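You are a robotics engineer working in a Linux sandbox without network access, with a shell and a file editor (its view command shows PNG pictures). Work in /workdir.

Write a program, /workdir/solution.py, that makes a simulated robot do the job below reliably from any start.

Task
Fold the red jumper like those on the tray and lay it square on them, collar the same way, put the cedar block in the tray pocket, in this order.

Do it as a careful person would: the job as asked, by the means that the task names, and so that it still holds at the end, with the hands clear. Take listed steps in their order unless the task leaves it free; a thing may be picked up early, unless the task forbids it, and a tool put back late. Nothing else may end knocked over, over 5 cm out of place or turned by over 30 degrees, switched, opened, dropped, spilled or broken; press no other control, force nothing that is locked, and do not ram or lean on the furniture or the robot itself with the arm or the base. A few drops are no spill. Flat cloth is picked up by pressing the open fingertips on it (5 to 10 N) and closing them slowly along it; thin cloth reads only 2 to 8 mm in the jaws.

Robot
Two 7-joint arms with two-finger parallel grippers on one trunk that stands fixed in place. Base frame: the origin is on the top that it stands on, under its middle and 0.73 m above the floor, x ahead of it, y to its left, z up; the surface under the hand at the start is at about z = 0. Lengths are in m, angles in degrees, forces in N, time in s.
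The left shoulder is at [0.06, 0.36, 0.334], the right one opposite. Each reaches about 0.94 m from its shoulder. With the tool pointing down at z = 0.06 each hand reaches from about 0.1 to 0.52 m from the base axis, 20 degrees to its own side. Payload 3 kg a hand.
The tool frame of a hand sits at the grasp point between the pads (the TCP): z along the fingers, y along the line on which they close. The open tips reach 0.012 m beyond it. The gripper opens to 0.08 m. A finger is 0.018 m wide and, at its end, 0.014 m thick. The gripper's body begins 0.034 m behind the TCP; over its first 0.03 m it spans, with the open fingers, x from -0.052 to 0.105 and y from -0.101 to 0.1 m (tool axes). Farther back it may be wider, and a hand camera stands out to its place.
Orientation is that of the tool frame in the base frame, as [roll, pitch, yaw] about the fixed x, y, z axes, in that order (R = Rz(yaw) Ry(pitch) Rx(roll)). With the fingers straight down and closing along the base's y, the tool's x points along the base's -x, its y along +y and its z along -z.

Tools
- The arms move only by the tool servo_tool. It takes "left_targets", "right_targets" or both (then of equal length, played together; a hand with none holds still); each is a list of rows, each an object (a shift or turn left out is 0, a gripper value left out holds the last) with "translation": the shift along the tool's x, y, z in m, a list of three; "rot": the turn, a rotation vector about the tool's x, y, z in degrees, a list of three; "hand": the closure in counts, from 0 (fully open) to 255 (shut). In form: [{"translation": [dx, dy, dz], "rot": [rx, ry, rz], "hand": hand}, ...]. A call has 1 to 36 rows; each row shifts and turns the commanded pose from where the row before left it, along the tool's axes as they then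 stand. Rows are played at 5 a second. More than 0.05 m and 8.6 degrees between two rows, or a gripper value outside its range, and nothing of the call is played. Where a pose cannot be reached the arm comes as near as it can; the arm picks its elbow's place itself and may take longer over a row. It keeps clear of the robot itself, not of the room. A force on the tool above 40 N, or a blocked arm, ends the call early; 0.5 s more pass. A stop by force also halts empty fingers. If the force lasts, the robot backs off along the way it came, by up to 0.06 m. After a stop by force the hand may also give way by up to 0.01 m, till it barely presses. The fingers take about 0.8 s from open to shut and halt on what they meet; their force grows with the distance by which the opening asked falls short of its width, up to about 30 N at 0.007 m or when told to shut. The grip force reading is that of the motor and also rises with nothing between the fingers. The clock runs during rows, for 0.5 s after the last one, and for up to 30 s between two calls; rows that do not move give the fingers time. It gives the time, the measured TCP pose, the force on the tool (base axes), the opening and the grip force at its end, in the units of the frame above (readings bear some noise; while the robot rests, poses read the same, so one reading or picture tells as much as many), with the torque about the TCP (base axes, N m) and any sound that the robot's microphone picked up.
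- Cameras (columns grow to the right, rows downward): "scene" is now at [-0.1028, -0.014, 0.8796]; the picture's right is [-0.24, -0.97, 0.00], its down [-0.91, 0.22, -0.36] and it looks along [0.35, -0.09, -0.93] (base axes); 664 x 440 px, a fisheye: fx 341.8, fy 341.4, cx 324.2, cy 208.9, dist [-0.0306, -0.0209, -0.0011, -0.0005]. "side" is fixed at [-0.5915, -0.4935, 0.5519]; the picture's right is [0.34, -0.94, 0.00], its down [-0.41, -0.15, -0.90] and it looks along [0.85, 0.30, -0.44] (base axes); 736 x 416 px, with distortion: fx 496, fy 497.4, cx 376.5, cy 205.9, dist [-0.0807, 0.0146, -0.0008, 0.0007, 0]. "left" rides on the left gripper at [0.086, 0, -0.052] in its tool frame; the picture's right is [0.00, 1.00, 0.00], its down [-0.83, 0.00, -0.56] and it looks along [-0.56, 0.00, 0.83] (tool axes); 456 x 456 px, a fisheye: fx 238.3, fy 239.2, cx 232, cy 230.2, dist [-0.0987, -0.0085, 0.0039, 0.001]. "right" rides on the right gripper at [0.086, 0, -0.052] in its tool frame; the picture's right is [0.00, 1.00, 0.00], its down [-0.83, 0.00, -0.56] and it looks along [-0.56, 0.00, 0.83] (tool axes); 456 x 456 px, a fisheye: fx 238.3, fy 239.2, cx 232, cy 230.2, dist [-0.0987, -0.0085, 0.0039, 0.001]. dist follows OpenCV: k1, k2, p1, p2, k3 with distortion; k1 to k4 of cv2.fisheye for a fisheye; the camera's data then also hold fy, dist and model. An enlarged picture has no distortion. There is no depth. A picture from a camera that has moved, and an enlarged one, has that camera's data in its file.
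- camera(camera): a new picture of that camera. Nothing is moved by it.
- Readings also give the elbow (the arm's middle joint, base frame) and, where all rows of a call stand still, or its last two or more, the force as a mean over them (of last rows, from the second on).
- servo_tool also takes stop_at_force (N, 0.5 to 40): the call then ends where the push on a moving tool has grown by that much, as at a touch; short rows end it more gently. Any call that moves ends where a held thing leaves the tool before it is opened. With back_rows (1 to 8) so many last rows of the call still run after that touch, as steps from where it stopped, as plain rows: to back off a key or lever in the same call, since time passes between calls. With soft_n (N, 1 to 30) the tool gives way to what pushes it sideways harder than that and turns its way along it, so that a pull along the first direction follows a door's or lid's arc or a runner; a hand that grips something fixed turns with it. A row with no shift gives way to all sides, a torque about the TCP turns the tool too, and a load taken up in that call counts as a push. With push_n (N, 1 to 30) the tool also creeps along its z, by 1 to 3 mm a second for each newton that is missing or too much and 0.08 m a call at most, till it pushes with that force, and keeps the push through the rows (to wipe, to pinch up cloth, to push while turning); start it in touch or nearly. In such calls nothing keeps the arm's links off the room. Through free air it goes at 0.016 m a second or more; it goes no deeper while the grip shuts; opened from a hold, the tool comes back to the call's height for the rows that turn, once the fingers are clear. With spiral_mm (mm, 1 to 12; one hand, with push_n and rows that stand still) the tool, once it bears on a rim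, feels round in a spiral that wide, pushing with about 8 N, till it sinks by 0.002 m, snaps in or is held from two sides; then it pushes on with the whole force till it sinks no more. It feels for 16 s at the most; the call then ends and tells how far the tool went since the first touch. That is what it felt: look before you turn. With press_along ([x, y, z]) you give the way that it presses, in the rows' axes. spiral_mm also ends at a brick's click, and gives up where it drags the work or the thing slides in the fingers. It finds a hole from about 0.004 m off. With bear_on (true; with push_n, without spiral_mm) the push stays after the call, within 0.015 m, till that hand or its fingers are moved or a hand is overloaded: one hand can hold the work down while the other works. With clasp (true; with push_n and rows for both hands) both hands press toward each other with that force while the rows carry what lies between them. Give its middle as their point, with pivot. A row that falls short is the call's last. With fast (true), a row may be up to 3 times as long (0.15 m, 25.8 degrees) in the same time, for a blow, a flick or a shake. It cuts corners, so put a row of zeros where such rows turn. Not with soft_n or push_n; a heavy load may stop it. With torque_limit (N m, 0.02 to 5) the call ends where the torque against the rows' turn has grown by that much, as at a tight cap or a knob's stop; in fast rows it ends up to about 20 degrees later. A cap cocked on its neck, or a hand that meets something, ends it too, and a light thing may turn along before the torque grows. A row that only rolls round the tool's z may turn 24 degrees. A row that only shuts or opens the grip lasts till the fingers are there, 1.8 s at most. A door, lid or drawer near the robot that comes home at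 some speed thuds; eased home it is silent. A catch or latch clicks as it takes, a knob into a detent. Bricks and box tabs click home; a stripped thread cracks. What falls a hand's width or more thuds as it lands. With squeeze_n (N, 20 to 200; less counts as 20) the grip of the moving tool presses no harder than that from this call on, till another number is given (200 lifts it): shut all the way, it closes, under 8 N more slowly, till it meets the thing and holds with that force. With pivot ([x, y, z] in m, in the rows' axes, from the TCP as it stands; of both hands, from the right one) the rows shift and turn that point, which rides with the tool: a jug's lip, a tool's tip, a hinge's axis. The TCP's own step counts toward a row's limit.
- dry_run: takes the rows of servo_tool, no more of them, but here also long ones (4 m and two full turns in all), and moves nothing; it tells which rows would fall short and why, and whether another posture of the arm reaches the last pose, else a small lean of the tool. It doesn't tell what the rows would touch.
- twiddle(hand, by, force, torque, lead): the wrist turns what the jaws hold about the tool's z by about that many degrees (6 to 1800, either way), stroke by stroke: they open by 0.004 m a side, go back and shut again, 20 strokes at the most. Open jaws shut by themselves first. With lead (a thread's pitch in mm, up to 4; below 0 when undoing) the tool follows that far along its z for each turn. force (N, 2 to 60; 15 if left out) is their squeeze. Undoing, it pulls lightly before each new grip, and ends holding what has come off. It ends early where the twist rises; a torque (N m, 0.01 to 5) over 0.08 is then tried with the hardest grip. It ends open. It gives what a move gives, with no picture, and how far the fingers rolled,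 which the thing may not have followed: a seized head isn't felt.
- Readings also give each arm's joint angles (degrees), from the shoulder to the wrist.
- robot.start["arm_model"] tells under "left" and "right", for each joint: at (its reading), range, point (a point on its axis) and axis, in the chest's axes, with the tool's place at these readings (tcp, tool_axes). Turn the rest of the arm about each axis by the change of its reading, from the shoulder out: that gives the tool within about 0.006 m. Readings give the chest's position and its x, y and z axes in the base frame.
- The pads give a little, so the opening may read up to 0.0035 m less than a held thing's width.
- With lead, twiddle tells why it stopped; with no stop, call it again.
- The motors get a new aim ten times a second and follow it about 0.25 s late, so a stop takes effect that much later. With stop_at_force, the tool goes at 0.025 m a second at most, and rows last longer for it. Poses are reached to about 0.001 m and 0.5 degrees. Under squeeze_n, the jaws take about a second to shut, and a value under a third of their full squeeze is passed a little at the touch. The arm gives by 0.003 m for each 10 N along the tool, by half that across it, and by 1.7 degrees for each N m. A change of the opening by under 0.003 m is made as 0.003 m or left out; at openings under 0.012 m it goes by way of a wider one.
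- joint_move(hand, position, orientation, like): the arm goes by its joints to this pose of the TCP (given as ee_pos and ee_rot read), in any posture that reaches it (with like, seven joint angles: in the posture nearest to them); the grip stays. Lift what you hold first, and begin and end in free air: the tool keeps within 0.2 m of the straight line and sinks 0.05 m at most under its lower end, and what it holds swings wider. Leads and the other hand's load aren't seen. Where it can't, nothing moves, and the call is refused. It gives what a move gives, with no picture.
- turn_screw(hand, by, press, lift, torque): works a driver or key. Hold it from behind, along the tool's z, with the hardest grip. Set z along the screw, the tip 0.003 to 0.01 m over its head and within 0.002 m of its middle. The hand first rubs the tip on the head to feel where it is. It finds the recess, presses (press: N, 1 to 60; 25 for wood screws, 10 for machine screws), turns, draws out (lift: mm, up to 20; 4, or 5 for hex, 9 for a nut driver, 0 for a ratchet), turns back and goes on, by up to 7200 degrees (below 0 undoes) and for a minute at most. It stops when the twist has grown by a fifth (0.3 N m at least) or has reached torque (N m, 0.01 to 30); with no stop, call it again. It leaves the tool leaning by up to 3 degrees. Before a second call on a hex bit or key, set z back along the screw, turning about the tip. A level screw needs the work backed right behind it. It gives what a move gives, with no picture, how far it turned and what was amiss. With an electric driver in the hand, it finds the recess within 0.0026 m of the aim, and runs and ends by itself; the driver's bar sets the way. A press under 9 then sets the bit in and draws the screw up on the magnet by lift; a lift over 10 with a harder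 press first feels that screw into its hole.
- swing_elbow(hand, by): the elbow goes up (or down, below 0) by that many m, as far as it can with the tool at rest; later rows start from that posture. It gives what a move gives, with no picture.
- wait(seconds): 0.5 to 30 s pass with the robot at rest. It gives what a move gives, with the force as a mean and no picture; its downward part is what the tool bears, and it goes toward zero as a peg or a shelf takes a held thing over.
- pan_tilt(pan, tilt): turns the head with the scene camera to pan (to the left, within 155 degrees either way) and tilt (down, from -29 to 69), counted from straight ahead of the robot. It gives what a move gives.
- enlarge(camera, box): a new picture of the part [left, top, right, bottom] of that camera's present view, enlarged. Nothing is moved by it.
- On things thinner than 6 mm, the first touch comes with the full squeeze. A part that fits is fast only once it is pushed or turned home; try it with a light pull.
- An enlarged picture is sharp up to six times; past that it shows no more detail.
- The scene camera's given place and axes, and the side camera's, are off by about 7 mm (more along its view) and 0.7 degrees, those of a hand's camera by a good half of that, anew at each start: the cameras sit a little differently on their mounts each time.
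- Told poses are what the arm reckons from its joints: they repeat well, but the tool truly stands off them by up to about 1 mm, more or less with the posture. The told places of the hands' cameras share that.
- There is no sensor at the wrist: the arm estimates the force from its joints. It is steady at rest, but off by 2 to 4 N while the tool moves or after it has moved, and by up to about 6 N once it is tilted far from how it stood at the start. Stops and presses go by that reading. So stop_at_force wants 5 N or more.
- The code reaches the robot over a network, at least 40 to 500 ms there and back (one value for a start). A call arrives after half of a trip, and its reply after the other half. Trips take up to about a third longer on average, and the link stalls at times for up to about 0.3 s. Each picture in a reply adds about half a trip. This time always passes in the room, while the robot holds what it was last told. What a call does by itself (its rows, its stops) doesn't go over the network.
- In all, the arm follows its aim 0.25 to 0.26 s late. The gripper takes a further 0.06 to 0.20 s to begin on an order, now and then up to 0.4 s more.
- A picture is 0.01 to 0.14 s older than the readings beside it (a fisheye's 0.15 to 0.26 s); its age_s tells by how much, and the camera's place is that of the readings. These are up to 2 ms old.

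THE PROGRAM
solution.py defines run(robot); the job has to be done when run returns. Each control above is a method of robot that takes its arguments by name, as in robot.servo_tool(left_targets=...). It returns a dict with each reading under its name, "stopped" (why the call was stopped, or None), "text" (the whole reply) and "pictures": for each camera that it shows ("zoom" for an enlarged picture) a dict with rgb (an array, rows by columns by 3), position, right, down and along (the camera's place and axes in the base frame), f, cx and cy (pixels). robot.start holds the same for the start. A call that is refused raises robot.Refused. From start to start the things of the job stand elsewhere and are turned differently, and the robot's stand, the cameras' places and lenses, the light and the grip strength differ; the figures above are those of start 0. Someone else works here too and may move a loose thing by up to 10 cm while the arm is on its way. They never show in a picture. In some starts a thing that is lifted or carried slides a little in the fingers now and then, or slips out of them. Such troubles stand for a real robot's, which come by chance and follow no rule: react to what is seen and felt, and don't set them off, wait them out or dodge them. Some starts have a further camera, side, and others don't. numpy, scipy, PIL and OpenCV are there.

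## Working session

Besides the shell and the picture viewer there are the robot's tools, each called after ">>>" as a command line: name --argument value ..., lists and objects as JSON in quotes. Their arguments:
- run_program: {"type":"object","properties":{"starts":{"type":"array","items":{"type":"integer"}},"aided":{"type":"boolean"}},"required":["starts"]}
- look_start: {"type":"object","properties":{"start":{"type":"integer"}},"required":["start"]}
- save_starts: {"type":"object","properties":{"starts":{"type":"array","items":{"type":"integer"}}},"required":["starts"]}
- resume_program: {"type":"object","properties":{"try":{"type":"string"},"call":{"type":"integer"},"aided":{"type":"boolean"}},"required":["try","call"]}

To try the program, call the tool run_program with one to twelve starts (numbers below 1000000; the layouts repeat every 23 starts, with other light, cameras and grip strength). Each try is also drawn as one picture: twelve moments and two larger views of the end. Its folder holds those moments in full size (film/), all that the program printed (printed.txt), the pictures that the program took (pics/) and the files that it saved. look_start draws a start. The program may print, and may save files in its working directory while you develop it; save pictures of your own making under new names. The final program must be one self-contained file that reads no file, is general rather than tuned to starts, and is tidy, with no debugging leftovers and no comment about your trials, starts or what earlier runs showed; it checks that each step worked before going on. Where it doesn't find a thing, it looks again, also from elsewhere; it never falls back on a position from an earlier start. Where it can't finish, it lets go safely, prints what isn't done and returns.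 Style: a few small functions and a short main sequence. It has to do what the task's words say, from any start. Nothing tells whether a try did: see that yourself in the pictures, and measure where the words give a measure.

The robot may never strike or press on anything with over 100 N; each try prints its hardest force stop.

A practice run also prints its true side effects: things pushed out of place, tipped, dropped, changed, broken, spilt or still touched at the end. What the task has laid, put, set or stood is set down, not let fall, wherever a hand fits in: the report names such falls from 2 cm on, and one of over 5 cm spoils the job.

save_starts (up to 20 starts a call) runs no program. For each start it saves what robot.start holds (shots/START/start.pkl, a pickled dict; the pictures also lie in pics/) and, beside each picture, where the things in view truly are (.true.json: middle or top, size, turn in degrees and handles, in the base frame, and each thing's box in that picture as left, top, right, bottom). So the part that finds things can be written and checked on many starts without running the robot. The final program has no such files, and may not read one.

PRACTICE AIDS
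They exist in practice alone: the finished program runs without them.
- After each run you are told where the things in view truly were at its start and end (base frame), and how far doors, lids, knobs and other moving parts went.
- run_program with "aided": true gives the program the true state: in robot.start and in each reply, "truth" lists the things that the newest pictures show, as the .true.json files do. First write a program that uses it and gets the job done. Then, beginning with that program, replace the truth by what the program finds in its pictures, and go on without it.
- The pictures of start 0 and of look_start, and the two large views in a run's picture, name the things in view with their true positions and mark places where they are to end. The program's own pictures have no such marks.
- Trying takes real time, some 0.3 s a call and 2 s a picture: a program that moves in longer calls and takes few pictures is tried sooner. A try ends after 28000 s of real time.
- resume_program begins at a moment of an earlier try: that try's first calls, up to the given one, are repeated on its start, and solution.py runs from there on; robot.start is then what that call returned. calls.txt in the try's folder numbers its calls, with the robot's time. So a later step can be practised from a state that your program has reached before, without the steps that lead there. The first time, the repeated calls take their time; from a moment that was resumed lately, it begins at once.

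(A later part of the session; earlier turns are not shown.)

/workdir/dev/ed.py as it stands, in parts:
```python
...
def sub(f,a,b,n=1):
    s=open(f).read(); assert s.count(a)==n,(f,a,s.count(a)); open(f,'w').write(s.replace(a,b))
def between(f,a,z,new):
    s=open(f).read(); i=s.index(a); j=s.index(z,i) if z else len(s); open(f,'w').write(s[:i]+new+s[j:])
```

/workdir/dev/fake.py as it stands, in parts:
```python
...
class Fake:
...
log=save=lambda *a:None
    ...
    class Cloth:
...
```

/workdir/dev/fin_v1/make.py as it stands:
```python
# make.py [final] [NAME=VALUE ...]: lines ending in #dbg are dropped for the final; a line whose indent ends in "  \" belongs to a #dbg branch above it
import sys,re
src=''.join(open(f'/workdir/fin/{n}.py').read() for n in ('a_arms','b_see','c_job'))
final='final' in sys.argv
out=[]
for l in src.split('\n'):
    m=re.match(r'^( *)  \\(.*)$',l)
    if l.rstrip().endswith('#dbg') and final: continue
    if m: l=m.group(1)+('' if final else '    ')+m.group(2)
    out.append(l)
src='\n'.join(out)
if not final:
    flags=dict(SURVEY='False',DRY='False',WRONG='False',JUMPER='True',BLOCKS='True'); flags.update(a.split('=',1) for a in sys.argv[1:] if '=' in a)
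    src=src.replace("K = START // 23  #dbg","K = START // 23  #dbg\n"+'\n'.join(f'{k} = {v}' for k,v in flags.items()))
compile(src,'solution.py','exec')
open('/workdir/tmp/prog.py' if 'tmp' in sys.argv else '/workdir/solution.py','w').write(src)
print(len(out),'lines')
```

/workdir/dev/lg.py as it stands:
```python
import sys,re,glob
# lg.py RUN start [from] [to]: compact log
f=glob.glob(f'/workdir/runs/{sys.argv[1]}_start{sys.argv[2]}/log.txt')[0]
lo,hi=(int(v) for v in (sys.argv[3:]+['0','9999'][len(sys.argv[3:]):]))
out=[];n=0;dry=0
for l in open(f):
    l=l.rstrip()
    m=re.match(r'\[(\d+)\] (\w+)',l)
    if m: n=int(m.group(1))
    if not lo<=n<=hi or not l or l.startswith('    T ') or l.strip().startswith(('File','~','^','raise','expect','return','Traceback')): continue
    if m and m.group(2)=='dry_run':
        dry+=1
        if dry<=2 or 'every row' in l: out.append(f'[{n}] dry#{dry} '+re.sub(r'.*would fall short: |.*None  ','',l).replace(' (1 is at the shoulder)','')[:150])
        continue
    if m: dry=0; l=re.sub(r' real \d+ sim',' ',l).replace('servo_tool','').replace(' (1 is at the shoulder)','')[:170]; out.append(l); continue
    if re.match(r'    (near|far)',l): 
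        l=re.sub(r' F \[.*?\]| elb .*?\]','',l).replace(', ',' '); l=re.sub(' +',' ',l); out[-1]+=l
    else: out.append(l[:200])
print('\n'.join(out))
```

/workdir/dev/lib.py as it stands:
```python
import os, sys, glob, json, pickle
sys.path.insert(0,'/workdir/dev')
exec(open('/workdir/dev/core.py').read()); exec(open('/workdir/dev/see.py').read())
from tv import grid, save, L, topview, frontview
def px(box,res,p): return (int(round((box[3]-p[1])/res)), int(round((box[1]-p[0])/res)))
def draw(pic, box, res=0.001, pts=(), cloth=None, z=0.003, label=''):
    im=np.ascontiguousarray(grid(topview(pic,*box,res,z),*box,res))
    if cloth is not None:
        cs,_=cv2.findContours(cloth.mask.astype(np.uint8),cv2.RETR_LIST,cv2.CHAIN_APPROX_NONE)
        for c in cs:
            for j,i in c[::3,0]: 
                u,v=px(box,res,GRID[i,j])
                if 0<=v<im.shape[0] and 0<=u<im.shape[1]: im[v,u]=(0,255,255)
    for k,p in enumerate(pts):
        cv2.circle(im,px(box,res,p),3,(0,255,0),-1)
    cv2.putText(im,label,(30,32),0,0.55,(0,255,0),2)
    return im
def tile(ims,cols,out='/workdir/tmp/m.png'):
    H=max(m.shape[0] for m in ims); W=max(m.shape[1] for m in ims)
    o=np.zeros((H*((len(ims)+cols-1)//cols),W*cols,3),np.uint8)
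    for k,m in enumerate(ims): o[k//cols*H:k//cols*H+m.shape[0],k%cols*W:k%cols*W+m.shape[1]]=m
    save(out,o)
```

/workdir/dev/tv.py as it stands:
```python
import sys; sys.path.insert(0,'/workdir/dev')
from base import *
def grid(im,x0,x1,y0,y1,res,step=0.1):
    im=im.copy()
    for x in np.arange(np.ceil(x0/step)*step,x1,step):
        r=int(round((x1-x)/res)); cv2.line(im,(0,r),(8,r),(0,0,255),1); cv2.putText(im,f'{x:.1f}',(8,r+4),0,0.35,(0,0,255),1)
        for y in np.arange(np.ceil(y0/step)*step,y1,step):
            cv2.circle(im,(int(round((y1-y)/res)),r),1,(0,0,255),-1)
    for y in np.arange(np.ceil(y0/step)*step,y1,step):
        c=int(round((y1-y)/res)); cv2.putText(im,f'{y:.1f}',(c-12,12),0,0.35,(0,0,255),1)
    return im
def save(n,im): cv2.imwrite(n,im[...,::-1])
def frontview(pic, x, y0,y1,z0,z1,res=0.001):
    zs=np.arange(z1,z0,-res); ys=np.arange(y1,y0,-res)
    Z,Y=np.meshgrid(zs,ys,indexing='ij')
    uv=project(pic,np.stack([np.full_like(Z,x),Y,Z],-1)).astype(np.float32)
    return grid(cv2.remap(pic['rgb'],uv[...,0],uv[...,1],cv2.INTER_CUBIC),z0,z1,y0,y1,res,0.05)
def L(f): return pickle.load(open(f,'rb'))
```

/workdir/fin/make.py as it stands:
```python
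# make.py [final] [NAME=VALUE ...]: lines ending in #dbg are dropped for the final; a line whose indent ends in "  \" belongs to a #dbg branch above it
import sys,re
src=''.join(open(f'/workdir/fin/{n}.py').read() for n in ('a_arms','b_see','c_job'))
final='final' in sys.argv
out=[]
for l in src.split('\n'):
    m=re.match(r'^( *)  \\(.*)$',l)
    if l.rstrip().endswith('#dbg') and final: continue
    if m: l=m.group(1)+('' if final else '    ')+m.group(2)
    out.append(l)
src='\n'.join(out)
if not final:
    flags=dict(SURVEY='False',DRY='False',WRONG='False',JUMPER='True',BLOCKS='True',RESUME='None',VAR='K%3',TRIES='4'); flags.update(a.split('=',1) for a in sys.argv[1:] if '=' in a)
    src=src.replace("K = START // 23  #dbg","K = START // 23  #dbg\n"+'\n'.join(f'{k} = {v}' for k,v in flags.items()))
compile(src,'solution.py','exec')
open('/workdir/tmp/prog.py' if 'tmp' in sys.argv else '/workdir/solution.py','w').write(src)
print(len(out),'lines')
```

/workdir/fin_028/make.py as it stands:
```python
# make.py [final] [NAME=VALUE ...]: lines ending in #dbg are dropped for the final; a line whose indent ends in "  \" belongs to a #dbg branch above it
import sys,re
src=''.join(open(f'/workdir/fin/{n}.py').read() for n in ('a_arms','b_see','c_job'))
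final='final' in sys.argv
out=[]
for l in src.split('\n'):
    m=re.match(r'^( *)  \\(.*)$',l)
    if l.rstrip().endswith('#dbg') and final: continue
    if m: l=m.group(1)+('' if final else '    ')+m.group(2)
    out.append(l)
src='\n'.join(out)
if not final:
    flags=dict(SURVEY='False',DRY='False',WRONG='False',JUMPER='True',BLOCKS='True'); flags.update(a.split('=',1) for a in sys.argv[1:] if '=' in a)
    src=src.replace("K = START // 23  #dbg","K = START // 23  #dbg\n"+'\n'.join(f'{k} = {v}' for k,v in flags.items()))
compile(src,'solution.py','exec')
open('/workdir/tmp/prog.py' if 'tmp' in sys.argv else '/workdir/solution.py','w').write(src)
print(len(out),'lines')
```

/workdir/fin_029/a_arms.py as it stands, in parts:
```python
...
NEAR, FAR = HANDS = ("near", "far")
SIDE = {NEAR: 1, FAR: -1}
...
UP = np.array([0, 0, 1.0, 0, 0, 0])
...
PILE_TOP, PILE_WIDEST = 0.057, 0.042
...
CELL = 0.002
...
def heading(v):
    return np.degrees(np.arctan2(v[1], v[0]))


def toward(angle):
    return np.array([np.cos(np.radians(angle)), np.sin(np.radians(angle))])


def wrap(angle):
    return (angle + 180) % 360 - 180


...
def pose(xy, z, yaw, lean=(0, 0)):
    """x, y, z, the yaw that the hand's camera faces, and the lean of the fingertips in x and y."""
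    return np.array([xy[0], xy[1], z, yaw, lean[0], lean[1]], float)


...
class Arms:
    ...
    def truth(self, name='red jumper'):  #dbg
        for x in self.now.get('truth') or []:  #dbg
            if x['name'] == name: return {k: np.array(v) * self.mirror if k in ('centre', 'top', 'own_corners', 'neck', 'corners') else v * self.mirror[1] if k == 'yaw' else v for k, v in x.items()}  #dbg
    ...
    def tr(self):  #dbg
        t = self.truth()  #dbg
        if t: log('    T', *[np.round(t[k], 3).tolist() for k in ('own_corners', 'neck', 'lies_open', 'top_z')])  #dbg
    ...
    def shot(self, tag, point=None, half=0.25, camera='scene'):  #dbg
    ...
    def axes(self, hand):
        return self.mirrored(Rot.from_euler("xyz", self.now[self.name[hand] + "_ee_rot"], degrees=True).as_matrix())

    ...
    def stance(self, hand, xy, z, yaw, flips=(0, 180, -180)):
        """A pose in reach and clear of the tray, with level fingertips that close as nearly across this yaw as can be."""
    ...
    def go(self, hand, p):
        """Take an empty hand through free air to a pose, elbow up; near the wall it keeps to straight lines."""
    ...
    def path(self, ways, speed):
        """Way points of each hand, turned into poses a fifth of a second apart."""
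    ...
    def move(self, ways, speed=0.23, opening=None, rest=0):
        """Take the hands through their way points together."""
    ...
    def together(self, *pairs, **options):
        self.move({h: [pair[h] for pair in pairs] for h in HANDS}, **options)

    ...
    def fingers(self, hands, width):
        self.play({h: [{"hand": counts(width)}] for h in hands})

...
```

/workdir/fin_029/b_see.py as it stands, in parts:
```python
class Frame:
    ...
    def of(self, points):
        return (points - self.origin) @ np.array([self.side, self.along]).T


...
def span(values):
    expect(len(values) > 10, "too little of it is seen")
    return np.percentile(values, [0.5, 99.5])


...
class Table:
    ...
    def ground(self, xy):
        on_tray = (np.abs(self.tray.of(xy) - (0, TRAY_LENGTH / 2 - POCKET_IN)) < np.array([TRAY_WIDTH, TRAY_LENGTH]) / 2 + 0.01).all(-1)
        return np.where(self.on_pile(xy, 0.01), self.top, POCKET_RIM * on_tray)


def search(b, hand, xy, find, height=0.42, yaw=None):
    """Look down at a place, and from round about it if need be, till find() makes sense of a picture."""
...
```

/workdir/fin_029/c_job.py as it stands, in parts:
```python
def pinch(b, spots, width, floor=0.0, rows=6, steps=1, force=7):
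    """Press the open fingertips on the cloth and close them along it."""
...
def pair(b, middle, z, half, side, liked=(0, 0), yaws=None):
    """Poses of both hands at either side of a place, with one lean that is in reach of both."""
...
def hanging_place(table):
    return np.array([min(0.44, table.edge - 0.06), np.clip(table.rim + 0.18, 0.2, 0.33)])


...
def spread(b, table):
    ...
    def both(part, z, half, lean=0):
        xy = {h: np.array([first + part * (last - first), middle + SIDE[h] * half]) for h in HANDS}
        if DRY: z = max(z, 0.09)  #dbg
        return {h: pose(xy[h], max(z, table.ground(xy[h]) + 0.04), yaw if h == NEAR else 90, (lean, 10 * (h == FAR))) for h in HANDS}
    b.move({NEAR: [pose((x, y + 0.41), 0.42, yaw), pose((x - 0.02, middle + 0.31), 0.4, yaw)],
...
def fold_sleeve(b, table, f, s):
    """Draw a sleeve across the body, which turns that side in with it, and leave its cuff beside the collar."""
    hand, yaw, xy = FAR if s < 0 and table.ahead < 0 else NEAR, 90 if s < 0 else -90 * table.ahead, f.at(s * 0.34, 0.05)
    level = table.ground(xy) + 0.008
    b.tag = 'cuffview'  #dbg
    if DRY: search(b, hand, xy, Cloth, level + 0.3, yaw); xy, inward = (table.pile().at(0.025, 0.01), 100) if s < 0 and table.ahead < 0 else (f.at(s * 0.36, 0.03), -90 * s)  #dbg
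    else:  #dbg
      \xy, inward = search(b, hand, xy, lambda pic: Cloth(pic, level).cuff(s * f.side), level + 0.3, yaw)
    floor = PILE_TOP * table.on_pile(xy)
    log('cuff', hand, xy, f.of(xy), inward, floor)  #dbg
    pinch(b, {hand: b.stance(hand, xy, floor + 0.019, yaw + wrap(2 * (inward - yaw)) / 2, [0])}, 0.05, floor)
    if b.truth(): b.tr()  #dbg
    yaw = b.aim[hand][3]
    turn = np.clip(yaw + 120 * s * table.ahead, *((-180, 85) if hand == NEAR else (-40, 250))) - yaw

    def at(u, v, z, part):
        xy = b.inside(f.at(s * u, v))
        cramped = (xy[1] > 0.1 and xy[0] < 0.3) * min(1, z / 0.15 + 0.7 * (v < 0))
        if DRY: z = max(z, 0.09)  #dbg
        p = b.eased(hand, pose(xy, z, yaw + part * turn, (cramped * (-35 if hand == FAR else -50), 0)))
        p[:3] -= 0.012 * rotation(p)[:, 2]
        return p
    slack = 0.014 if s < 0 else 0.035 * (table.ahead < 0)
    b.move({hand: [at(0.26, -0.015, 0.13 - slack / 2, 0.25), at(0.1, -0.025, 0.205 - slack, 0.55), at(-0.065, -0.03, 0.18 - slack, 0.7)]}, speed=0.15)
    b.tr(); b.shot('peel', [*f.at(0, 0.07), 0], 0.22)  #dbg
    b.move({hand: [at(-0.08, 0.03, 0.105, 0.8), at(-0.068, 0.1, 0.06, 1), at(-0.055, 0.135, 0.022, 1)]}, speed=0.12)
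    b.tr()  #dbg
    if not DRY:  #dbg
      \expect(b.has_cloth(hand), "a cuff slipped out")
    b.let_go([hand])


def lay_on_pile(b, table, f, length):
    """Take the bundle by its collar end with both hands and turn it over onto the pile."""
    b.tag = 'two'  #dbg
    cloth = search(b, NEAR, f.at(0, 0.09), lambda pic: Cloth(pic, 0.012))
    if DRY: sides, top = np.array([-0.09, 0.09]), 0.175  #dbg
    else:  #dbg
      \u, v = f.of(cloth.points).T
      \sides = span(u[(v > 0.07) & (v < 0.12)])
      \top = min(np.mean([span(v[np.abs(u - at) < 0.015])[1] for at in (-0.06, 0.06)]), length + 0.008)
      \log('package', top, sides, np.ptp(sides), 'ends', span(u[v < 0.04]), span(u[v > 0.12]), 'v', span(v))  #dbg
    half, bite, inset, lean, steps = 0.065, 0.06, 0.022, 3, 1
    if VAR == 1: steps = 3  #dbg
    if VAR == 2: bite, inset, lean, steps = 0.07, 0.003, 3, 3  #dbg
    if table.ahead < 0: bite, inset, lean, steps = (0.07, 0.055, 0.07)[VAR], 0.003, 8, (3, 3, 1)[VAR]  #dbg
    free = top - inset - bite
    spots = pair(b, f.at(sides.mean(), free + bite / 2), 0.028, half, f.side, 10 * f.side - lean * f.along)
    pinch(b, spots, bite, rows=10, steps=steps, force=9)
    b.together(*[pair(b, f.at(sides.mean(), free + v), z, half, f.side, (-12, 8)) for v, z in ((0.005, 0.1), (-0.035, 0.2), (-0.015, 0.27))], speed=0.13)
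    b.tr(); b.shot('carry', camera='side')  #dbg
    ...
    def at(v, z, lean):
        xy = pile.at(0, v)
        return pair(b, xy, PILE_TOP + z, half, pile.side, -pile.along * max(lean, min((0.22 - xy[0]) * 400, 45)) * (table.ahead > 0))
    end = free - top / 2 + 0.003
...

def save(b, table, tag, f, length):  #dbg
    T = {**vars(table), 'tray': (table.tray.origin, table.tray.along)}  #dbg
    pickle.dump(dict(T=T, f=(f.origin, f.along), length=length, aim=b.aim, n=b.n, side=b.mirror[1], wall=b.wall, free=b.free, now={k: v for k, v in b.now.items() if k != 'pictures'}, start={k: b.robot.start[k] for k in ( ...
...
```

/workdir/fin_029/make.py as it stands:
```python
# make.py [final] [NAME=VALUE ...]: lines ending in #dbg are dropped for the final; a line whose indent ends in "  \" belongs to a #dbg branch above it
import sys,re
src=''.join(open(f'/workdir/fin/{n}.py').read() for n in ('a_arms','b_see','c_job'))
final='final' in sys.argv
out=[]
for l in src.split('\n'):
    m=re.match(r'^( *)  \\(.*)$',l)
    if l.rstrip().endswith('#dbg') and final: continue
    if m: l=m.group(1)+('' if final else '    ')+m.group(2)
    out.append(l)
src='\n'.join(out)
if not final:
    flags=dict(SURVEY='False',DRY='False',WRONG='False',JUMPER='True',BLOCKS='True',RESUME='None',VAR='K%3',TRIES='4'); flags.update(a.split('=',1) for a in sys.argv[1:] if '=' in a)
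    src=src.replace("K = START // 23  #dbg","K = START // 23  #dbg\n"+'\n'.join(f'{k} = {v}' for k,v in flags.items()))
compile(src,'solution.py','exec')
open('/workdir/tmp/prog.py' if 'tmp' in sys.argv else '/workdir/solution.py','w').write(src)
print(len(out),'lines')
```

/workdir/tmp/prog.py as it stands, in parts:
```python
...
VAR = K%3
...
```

View /workdir/tmp/m.png

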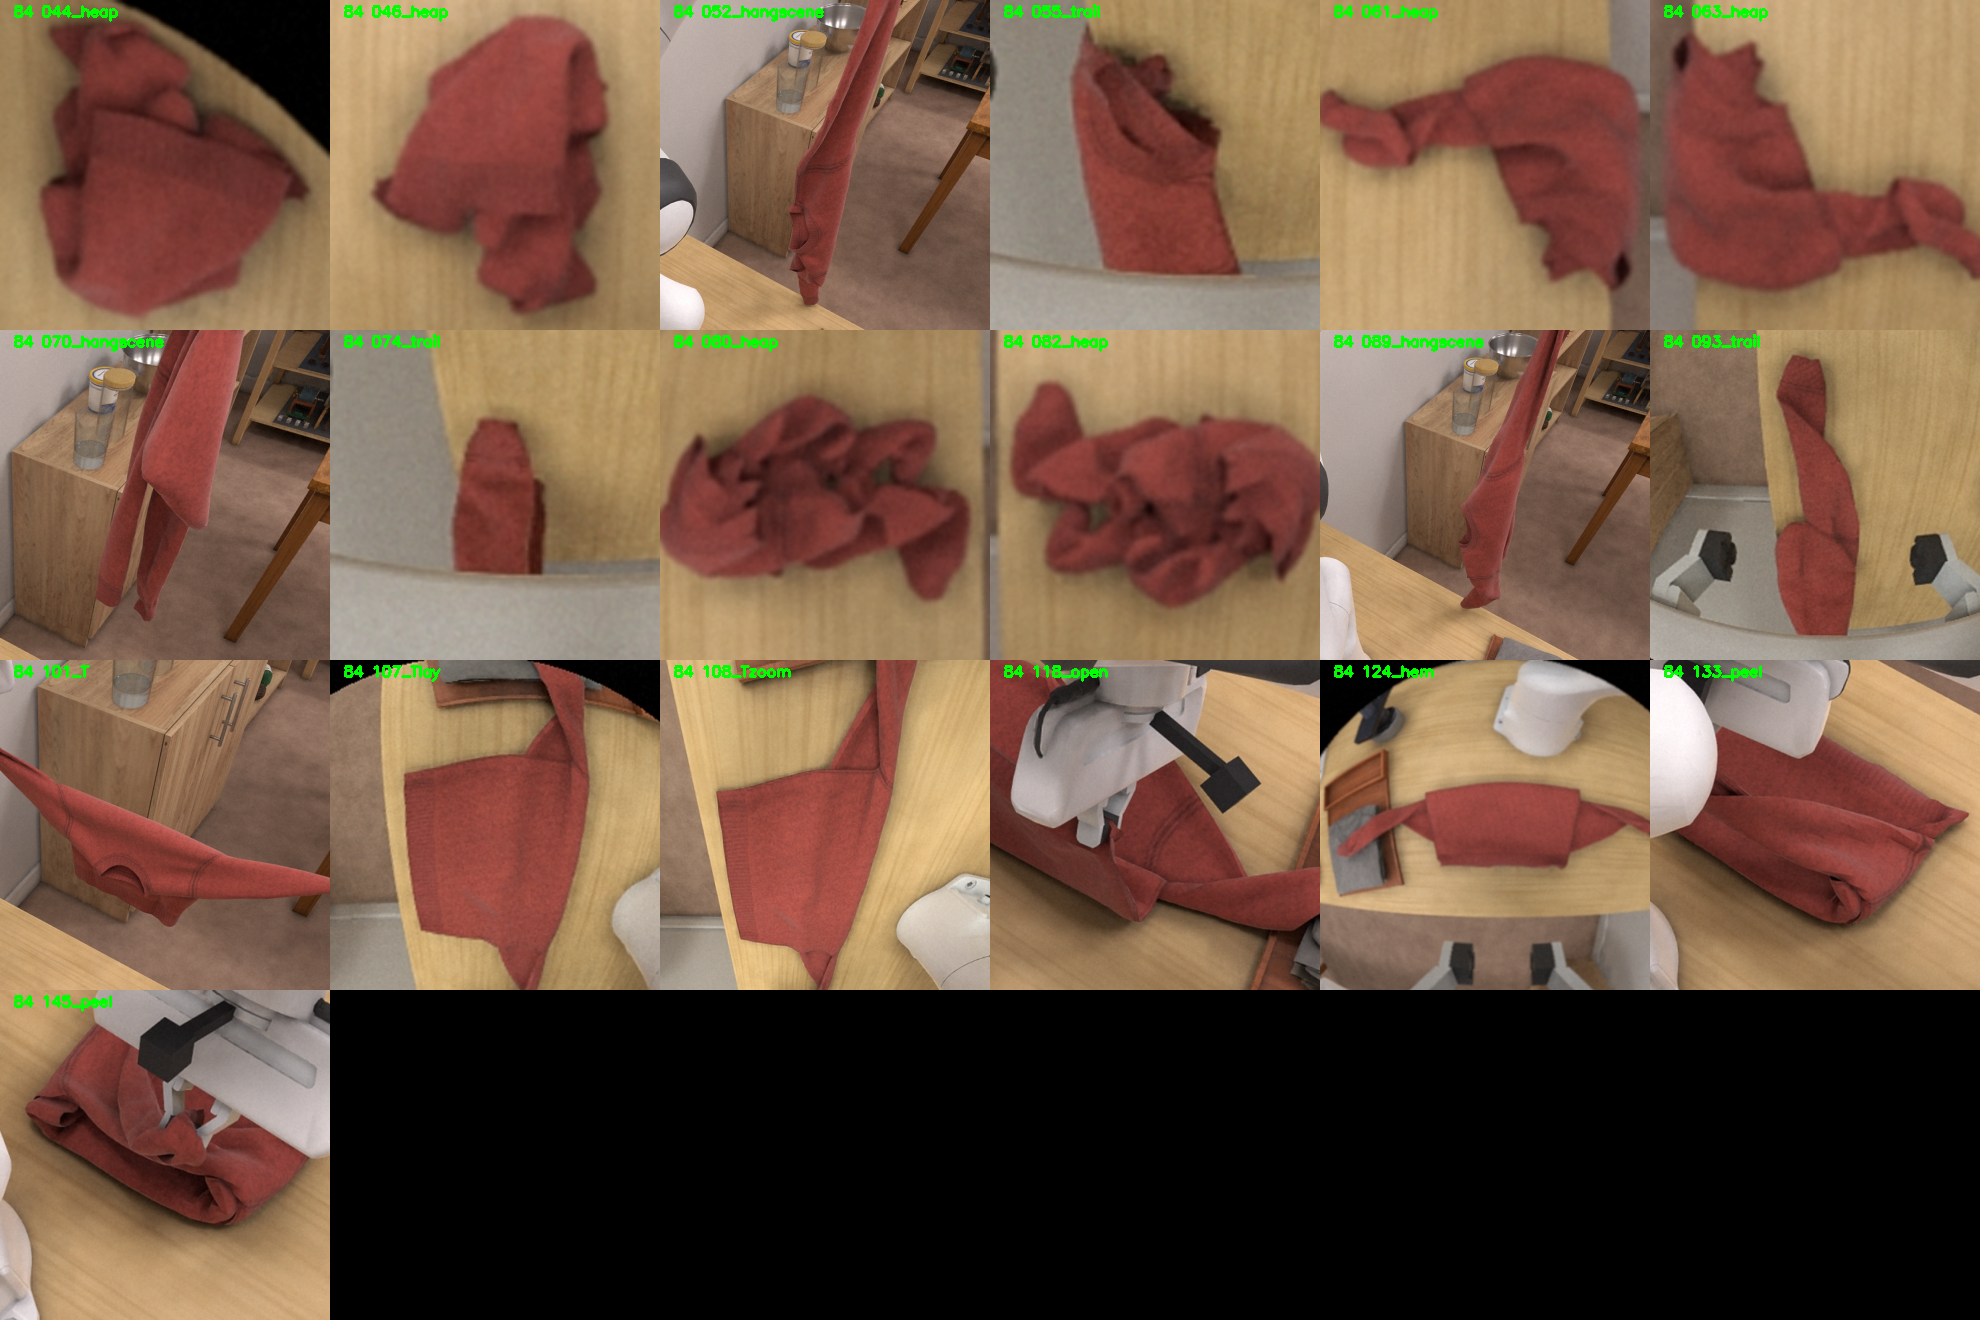

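```bash
cd /workdir; python3 - <<'E'
exec(open('/workdir/dev/lib.py').read())
for s in (0,51,129,54):
    print('==',s)
    last=None
    for f in sorted(glob.glob(f'/workdir/runs/029_start{s}/*.pkl')):
        p=L(f); t=p['all'].get('knitwear tray'); g=p['all'].get('folded grey jumper')
        now=(None if not t else (t['centre'][:2].tolist(),float(t['yaw'])), None if not g else (g['centre'][:2].tolist(), float(g['yaw'])))
        if now!=last and t: print(os.path.basename(f),now); last=now
E
python3 dev/lg.py 029 129 30 66 | cut -c1-200
```

```text
== 0
005_side.pkl (([0.259, -0.025], 111.0), ([0.203, -0.041], 110.0))
057_trail.pkl (([0.259, -0.025], 111.0), None)
065_T.pkl (([0.259, -0.025], 111.0), ([0.203, -0.041], 110.0))
085_open.pkl (([0.252, -0.026], 111.0), None)
093_hem.pkl (([0.252, -0.026], 111.0), ([0.196, -0.042], 110.0))
== 51
005_side.pkl (([0.262, 0.023], 93.0), ([0.204, 0.025], 92.0))
061_Tlay.pkl (([0.258, 0.023], 93.0), ([0.2, 0.025], 92.0))
== 129
004_side.pkl (([0.278, 0.05], 78.0), ([0.222, 0.067], 77.0))
059_Tlay.pkl (([0.27, 0.051], 78.0), ([0.215, 0.068], 77.0))
== 54
005_side.pkl (([0.233, -0.129], 88.0), ([0.291, -0.126], 89.0))
057_Tlay.pkl (([0.234, -0.129], 88.0), ([0.302, -0.115], 91.0))
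[30] joint_move  56.6 far [ 0.4 -0.279 0.24 ] [70. 0. 0.] w 0.08 q [50 -34 -40 160 -28 51 -36]
[31] joint_move  59.6 near [0.25 0.537 0.372] [-90. -31. -9.] w 0.0564 q [-64 -36 24 143 -2 100 -137]
[33] joint_move  64.6 near [0.25 0.663 0.372] [ 90. -0. -20.] w 0.0564 q [-46 -25 -15 136 4 86 30]
end [0.244 0.654] [0.242 0.652] 177.764 [0.107 0.531 0.252 0.657]
[35] joint_move  67.8 near [0.243 0.653 0.109] [-2. 0. 0.] w 0.0564 q [-52 -4 -6 166 -1 18 -60]
[36]   69.0 near [0.243 0.653 0.019] [-2. 0. 0.] w 0.0453 q [-57 18 0 162 4 0 -63]
[37]   70.7 near [0.243 0.653 0.013] [-2. 0. 0.] w 0.0453 q [-58 19 0 162 4 -1 -63]
[38]   77.4 near [0.243 0.653 0.016] [-2. 0. 0.] w 0.0028 q [-56 18 -1 162 4 -1 -63]
[39]   83.6 near [0.438 0.251 0.78 ] [92. 10. -3.] w 0.0025 q [-51 -17 44 60 19 121 96]
hang yaw 92.0 neck off -13.235 length 0.752 held 1
[41]   88.4 near [0.443 0.74 0.42 ] [92. 0. 0.] w 0.0025 q [-60 -4 15 110 1 74 46]
[42]   92.0 far [0.42 0.331 0.243] [90. 3. 2.] w 0.08 q [74 49 -19 60 13 70 -33]
[43] joint_move  93.3 far [0.42 0.331 0.241] [90. 3. 2.] w 0.08 q [63 48 0 60 -3 69 -26]
cuff [0.427 0.322] beyond -0.008 106.339
[45] joint_move  94.9 far [0.426 0.322 0.109] [106. -1. 2.] w 0.08 q [60 56 2 64 -1 58 -45]
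[46]   96.1 far [0.426 0.322 0.019] [106. -0. 2.] w 0.0499 q [60 66 3 61 -1 51 -45]
[47]   97.8 far [0.427 0.323 0.013] [106. -0. 2.] w 0.0502 q [60 67 3 60 -1 51 -45]
[48]   101.0 far [0.427 0.323 0.013] [106. -0. 2.] w 0.0047 q [60 67 3 60 -1 51 -45]
[49]   104.0 near [0.42 0.689 0.4 ] [92. 0. 0.] w 0.0025 q [-58 -13 15 123 3 70 46] far [0.419 0.071 0.4 ] [90. 0. 20.] w 0.0047 q [41 -8 6 122 18 52 -52]
[50]   105.8 near [0.23 0.695 0.34 ] [92. 0. 0.] w 0.0025 q [-65 -31 2 148 1 63 28] far [0.23 0.065 0.34 ] [90. 0. 10.] w 0.0047 q [51 -21 16 142 12 50 -31]
[51]   111.4 near [0.23 0.764 0.34 ] [92. 0. 0.] w 0.0025 q [-66 -19 -1 138 0 61 25] far [ 0.23 -0.005 0.34 ] [90. 0. 10.] w 0.0047 q [51 -32 11 150 13 55 -37]
taut 0.378
[53]   115.6 near [0.534 0.757 0.046] [92. 30. 0.] w 0.0025 q [-68 40 30 120 44 4 1] far [0.533 0.003 0.046] [90. 30. 10.] w 0.0047 q [71 43 -38 127 -40 -17 -1]
[54]   117.3 near [0.494 0.75 0.025] [92. 0. 0.] w 0.0025 q [-28 37 -12 118 17 27 38] far [0.495 0.009 0.024] [90. 0. 10.] w 0.0047 q [8 39 27 124 -30 17 -32]
[55]   118.5 far [0.495 0.009 0.024] [90. 0. 10.] w 0.0357 q [8 39 27 124 -30 17 -32]
[56]   119.7 far [0.494 0.009 0.115] [90. 0. 10.] w 0.0357 q [-2 28 40 127 -21 27 -39]
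[57]   121.1 far [0.436 0.01 0.2 ] [90. 0. 0.] w 0.0357 q [-3 11 48 130 -12 43 -37]
[58] joint_move  123.6 far [0.403 0.314 0.304] [90. 0. 10.] w 0.0357 q [58 35 5 75 2 61 -28]
Tlay [0.488 0.386] turn 1.97 lengths [0.212 0.21 ] hem 0.256 creases 0.029 neck [-0.005  0.143]
[61]   125.2 near [0.494 0.75 0.025] [92. 0. 0.] w 0.0357 q [-28 37 -13 118 17 27 38]
[62]   126.4 near [0.494 0.75 0.115] [92. 0. 0.] w 0.0357 q [-24 26 -17 120 12 36 42]
[63] joint_move  128.2 far [0.293 0.268 0.109] [92. -0. 12.] w 0.0357 q [79 34 -10 108 21 28 -38]
[64]   129.5 near [0.436 0.752 0.2 ] [92. 0. 0.] w 0.0357 q [-24 10 -22 128 6 43 42]
[65] joint_move  132.0 near [0.285 0.49 0.109] [ 92. -5. -26.] w 0.0357 q [-72 -10 36 166 32 48 27]
[66]   133.3 near [0.285 0.49 0.019] [ 92. 1. -23.] w 0.0437 q [-74 16 37 167 34 17 21] far [0.293 0.268 0.019] [92. -0. 12.] w 0.0437 q [76 45 -5 104 23 20 -40]
```

```bash
cd /workdir; cat dev/ed.py; cat > tmp/e1.py <<'E'
exec(open('/workdir/dev/ed.py').read())
sub(C,"return np.array([min(0.44, table.edge - 0.06), np.clip","return np.array([np.clip(table.edge - 0.1, 0.35, 0.44), np.clip")
sub(C,"""        return {h: pose(xy[h], max(z, table.ground(xy[h]) + 0.04), yaw if h == NEAR else 90, (lean, 10 * (h == FAR))) for h in HANDS}""",
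"""        low = {h: table.ground(xy[h] + [(0, 0), (0.05, 0), (-lean / 270, 0)]).max() + 0.04 for h in HANDS}
        return {h: pose(xy[h], max(z, low[h]), yaw if h == NEAR else 90, (lean, 10 * (h == FAR))) for h in HANDS}""")
sub(C,"""    level = table.ground(xy) + 0.008
    b.tag = 'cuffview'  #dbg""","""    level = table.ground(xy) + 0.008
    if ALONG: yaw = 0  #dbg
    b.tag = 'cuffview'  #dbg""")
sub(C,"""    pinch(b, {hand: b.stance(hand, xy, floor + 0.019, yaw + wrap(2 * (inward - yaw)) / 2, [0])}, 0.05, floor)""",
"""    if ALONG: pinch(b, {hand: b.stance(hand, xy - 0.003 * toward(inward), floor + 0.019, wrap(2 * inward - 180) / 2, [0])}, 0.044, floor)  #dbg
    else:  #dbg
      \\pinch(b, {hand: b.stance(hand, xy, floor + 0.019, yaw + wrap(2 * (inward - yaw)) / 2, [0])}, 0.05, floor)""")
sub(C,"*((-180, 85) if hand == NEAR","*((-180, 100 if ALONG else 85) if hand == NEAR")
sub(C,"""    slack = 0.014 if s < 0 else 0.035 * (table.ahead < 0)
""","""    slack = 0.014 if s < 0 else 0.035 * (table.ahead < 0)
    slack += 0.014 * ALONG  #dbg
""")
sub(C,"at(-0.055, 0.135, 0.022, 1)]","at(-0.055, 0.135 - 0.008 * ALONG, 0.022, 1)]")
between(C,"    half, bite, inset, lean, steps = 0.065","def save(b",'''    half, bite, inset = 0.065, 0.055, 0.013
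    if VAR: bite, inset = 0.06, 0.022  #dbg
    free = top - inset - bite
    spots = pair(b, f.at(sides.mean(), free + bite / 2), 0.028, half, f.side, 10 * f.side - 3 * f.along)
    pinch(b, spots, bite, rows=10, steps=3, force=9)
    tips = np.array([f.of((b.at(h) + 0.012 * b.axes(h)[:, 2])[:2]) for h in HANDS])
    aside, half = tips[:, 0].mean() - sides.mean(), np.ptp(tips[:, 0]) / 2 + 0.004
    log('tips', tips.ravel(), 'aside', aside, 'half', half)  #dbg
    b.together(*[pair(b, f.at(sides.mean(), free + v), z, half, f.side, (-12, 8)) for v, z in ((0.005, 0.1), (-0.035, 0.2), (-0.015, 0.27))], speed=0.13)
    b.tr(); b.shot('carry', camera='side')  #dbg
    pile, skew = table.pile(), 0.009 + 0.004 * table.ahead

    def at(v, z, lean, u=0):
        xy = pile.at(aside + u, v)
        return pair(b, xy, PILE_TOP + z, half, pile.side, -pile.along * max(lean, min((0.22 - xy[0]) * 400, 45)))
    end = free - top / 2 + 0.015
    b.together(at(0.04 * table.ahead - 0.04, 0.21, 15), at(-0.094, free + 0.04, 25, skew), speed=0.15, rest=2)
    b.tr(); b.shot('over', camera='side'); b.shot('overscene', [*pile.origin, 0.1], 0.17)  #dbg
    b.together(at(-0.094, free + 0.012, 25, skew), at(-0.055, free + 0.002, 25, skew), at(end - 0.025, 0.07, 25), at(end, 0.043, 25), speed=0.1)
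    b.tr(); b.shot('down', camera='side')  #dbg
    b.fingers(HANDS, 0.045)
    b.together(at(end + 0.01, 0.052, 20), at(end + 0.07, 0.05, 10), at(end + 0.08, 0.14, 10), speed=0.1)
    b.move({h: [pose((0.36, pile.origin[1] + 0.2 * SIDE[h]), 0.26, -70 * SIDE[h])] for h in HANDS})


def look_at_pile(b, table, find):
    x, y = table.pile().origin
    return search(b, FAR, (max(x, 0.25), y), find)


def check_pile(b, table):
    """See that the jumper has the pile's size and lies square on it."""
    b.tag = 'final'  #dbg
    cloth = look_at_pile(b, table, lambda pic: Cloth(pic, PILE_TOP + 0.016))
    edges = np.array([span(c) for c in table.pile().of(cloth.points).T])
    off = edges - np.outer(table.size / 2, (-1, 1))
    fill = len(cloth.points) * CELL ** 2 / np.ptp(edges, axis=1).prod()
    log('FINAL size', np.ptp(edges, axis=1), 'pile', table.size, 'off', off.ravel(), 'fill', fill, 'truth', table.pile().of(b.truth()['corners'][:, :2]).ravel() if b.truth() else '', *([b.truth()['top_z'], b.truth()['centre'][2]] if b.truth() else [])); b.shot('finalzoom', [*table.pile().origin, 0.07], 0.14, FAR); b.shot('end', camera='side')  #dbg


def pat(b, table):  #dbg
    for u in (0.04, 0, -0.04):  #dbg
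        p = b.stance(FAR, table.pile().at(u, -0.01), PILE_TOP + 0.028, heading(table.pile().side), [0])  #dbg
        b.go(FAR, p + 0.05 * UP) if u > 0 else None  #dbg
        b.move({FAR: [p + 0.04 * UP, p, p + 0.04 * UP]}, opening=0.04, speed=0.1)  #dbg
    b.move({FAR: [p + 0.12 * UP]})  #dbg
    check_pile(b, table)  #dbg
#dbg
''')
sub(C,"""    b.tag = 'two'  #dbg
""","""    b.tag = 'tray2'  #dbg
    vars(table).update(vars(look_at_pile(b, table, Table)))
    log('table', table.edge, 'rim', table.rim, 'pile', table.pile().origin, table.pile().along, table.size)  #dbg
    b.tag = 'two'  #dbg
""")
sub(C,"""    lay_on_pile(b, table, f, length)
    check_pile(b, table)
""","""    lay_on_pile(b, table, f, length)
    check_pile(b, table)
    if PAT: pat(b, table)  #dbg
""")
sub(C,"'v', span(v))  #dbg","'v', span(v), 'height', b.truth()['top_z'] if b.truth() else '')  #dbg")
s=open('/workdir/fin/make.py').read().replace("VAR='K%3'","VAR='K//2%2',ALONG='K%2',PAT='False'"); open('/workdir/fin/make.py','w').write(s)
E
python3 tmp/e1.py; export OMP_NUM_THREADS=1; python3 fin/make.py tmp DRY=True BLOCKS=False ALONG=1 PAT=True; time python3 dev/fake.py all > tmp/f.txt 2>&1; python3 dev/fs.py; cat dev/fs.py
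```

```text
A,B,C='/workdir/fin/a_arms.py','/workdir/fin/b_see.py','/workdir/fin/c_job.py'
def sub(f,a,b,n=1):
    s=open(f).read(); assert s.count(a)==n,(f,a,s.count(a)); open(f,'w').write(s.replace(a,b))
def between(f,a,z,new):
    s=open(f).read(); i=s.index(a); j=s.index(z,i) if z else len(s); open(f,'w').write(s[:i]+new+s[j:])
959 lines
arms palm-w7 0.006 [[0.28, 0.0, 0.15], [0.25, -0.11, 0.1]]  0  | 3B
arms w7-w7 0.008 [[0.28, 0.0, 0.15], [0.25, -0.11, 0.15]]  0  | 3B
arms w56-w56 -0.013 [[0.28, 0.0, 0.2], [0.25, -0.11, 0.22]]  0  | 3B
arms w56-w7 -0.031 [[0.28, 0.02, 0.2], [0.25, -0.11, 0.22]]  0  | 3B
near short -0.098 [[0.3, 0.25, 0.15], [0.25, -0.11, 0.22]]  0  | 3B
SWING near 0.000 [[0.37, 0.29, 0.22], [0.25, -0.11, 0.22]]  0  | 3B
Not done: a hand fell short  0  | 19B 19B 19B 19B
lay_on_pile:787 near short -0.11 [[0.26, 0.01, 0.17], [0.26, -0.11, 0.11]] | 19B 3B 12B 15B 2B
lay_on_pile:787 arms palm-w7 0.006 [[0.28, 0.0, 0.15], [0.25, -0.11, 0.1]] | 3B
lay_on_pile:787 SWING near 0.0 [[0.3, 0.03, 0.1], [0.3, -0.11, 0.1]] | 17B 19B 6B
lay_on_pile:787 arms w56-w7 -0.046 [[0.27, 0.02, 0.11], [0.26, -0.11, 0.11]] | 19B 8B
lay_on_pile:787 arms w7-w7 -0.0 [[0.24, 0.01, 0.15], [0.25, -0.11, 0.1]] | 19B
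lay_on_pile:787 near backwall -0.032 [[0.23, 0.01, 0.12], [0.25, -0.11, 0.1]] | 19B
lay_on_pile:787 SWING far 0.0 [[0.23, 0.01, 0.12], [0.25, -0.11, 0.1]] | 19B
lay_on_pile:789 arms w56-w7 -0.026 [[0.26, -0.06, 0.1], [0.25, -0.19, 0.1]] | 8B
lay_on_pile:789 arms w7-w7 0.007 [[0.23, 0.01, 0.12], [0.25, -0.11, 0.1]] | 19B
lay_on_pile:789 near backwall -0.023 [[0.23, 0.01, 0.12], [0.25, -0.11, 0.1]] | 19B
lay_on_pile:790 SWING near 0.0 [[0.2, -0.0, 0.2], [0.19, -0.14, 0.2]] | 12B 19B 2B
lay_on_pile:790 near short -0.066 [[0.21, -0.01, 0.12], [0.25, -0.11, 0.1]] | 19B 15B 17B 6B
lay_on_pile:790 arms w56-w7 -0.029 [[0.25, -0.06, 0.11], [0.24, -0.19, 0.11]] | 8B
lay_on_pile:790 SWING far 0.0 [[0.2, -0.0, 0.2], [0.19, -0.14, 0.2]] | 12B 15B 19B
lay_on_pile:790 arms w7-w7 -0.035 [[0.24, 0.02, 0.11], [0.25, -0.11, 0.1]] | 19B
lay_on_pile:790 near backwall -0.052 [[0.22, 0.0, 0.11], [0.25, -0.11, 0.1]] | 19B
lay_on_pile:791 near short -0.092 [[0.36, 0.16, 0.21], [0.35, -0.25, 0.26]] | 15B 17B 6B
lay_on_pile:791 SWING near 0.0 [[0.36, 0.07, 0.26], [0.36, -0.33, 0.26]] | 8B
face_jumper:928/search:539 SWING far 0.0 [[0.4, 0.45, 0.29], [0.4, -0.28, 0.24]] | 13A
face_jumper:928/search:539 near backwall -0.013 [[0.34, 0.4, 0.3], [0.48, 0.09, 0.32]] | 19B
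face_jumper:928/search:541 near backwall -0.013 [[0.34, 0.4, 0.3], [0.4, -0.28, 0.24]] | 19B
import re,collections
D=collections.OrderedDict(); n=None
for l in open('/workdir/tmp/f.txt'):
    if l.startswith('=='): n=l.split()[1]+l.split()[2]; continue
    m=re.match(r'  (\S+) (.*?) (-?\d\.\d+) (.*)',l)
    if not m: D.setdefault((l.strip()[:80],''),[]).append((0,n,'')); continue
    D.setdefault((m[1],m[2]),[]).append((float(m[3]),n,m[4]))
for k,v in sorted(D.items(),key=lambda kv:[int(x) for x in re.findall(r':(\d+)',kv[0][0])]): v.sort(); print(*k,v[0][0],v[0][2],'|',' '.join(x[1] for x in v))
real	0m41.860s
user	1m19.755s
sys	0m0.383s
```

```bash
cd /workdir; cat > tmp/e2.py <<'E'
exec(open('/workdir/dev/ed.py').read())
sub(C,"-pile.along * max(lean, min((0.22 - xy[0]) * 400, 45)))","-pile.along * max(lean, min((0.22 - xy[0]) * 400, 45)) * (table.ahead > 0))")
sub(C,"    end = free - top / 2 + 0.015\n","    start, end = (-0.094, free - top / 2 + 0.015) if table.ahead > 0 else (-0.112, free - top / 2 + 0.006)\n")
sub(C,"at(-0.094, free + 0.04, 25, skew)","at(start, free + 0.04, 25, skew)")
sub(C,"at(-0.094, free + 0.012, 25, skew), at(-0.055, free + 0.002, 25, skew)","at(start, free + 0.012, 25, skew), at(start + 0.04, free + 0.002, 25, skew)")
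E
python3 tmp/e2.py; export OMP_NUM_THREADS=1; python3 fin/make.py tmp DRY=True BLOCKS=False ALONG=1 PAT=True; python3 dev/fake.py all > tmp/f.txt 2>&1; python3 dev/fs.py
```

```text
959 lines
lay_on_pile:790 SWING near 0.0 [[0.2, 0.02, 0.2], [0.22, -0.12, 0.2]] | 2B
lay_on_pile:791 SWING near 0.0 [[0.36, 0.12, 0.26], [0.36, -0.28, 0.26]] | 12B 15B 17B 19B 3B 6B 8B
face_jumper:928/search:539 SWING far 0.0 [[0.4, 0.45, 0.29], [0.4, -0.28, 0.24]] | 13A
face_jumper:928/search:539 near backwall -0.013 [[0.34, 0.4, 0.3], [0.48, 0.09, 0.32]] | 19B
face_jumper:928/search:541 near backwall -0.013 [[0.34, 0.4, 0.3], [0.4, -0.28, 0.24]] | 19B
```

```bash
cd /workdir; python3 fin/make.py BLOCKS=False TRIES=2 PAT=True; mkdir -p fin_032; cp fin/*.py fin_032/
```

```text
959 lines
```

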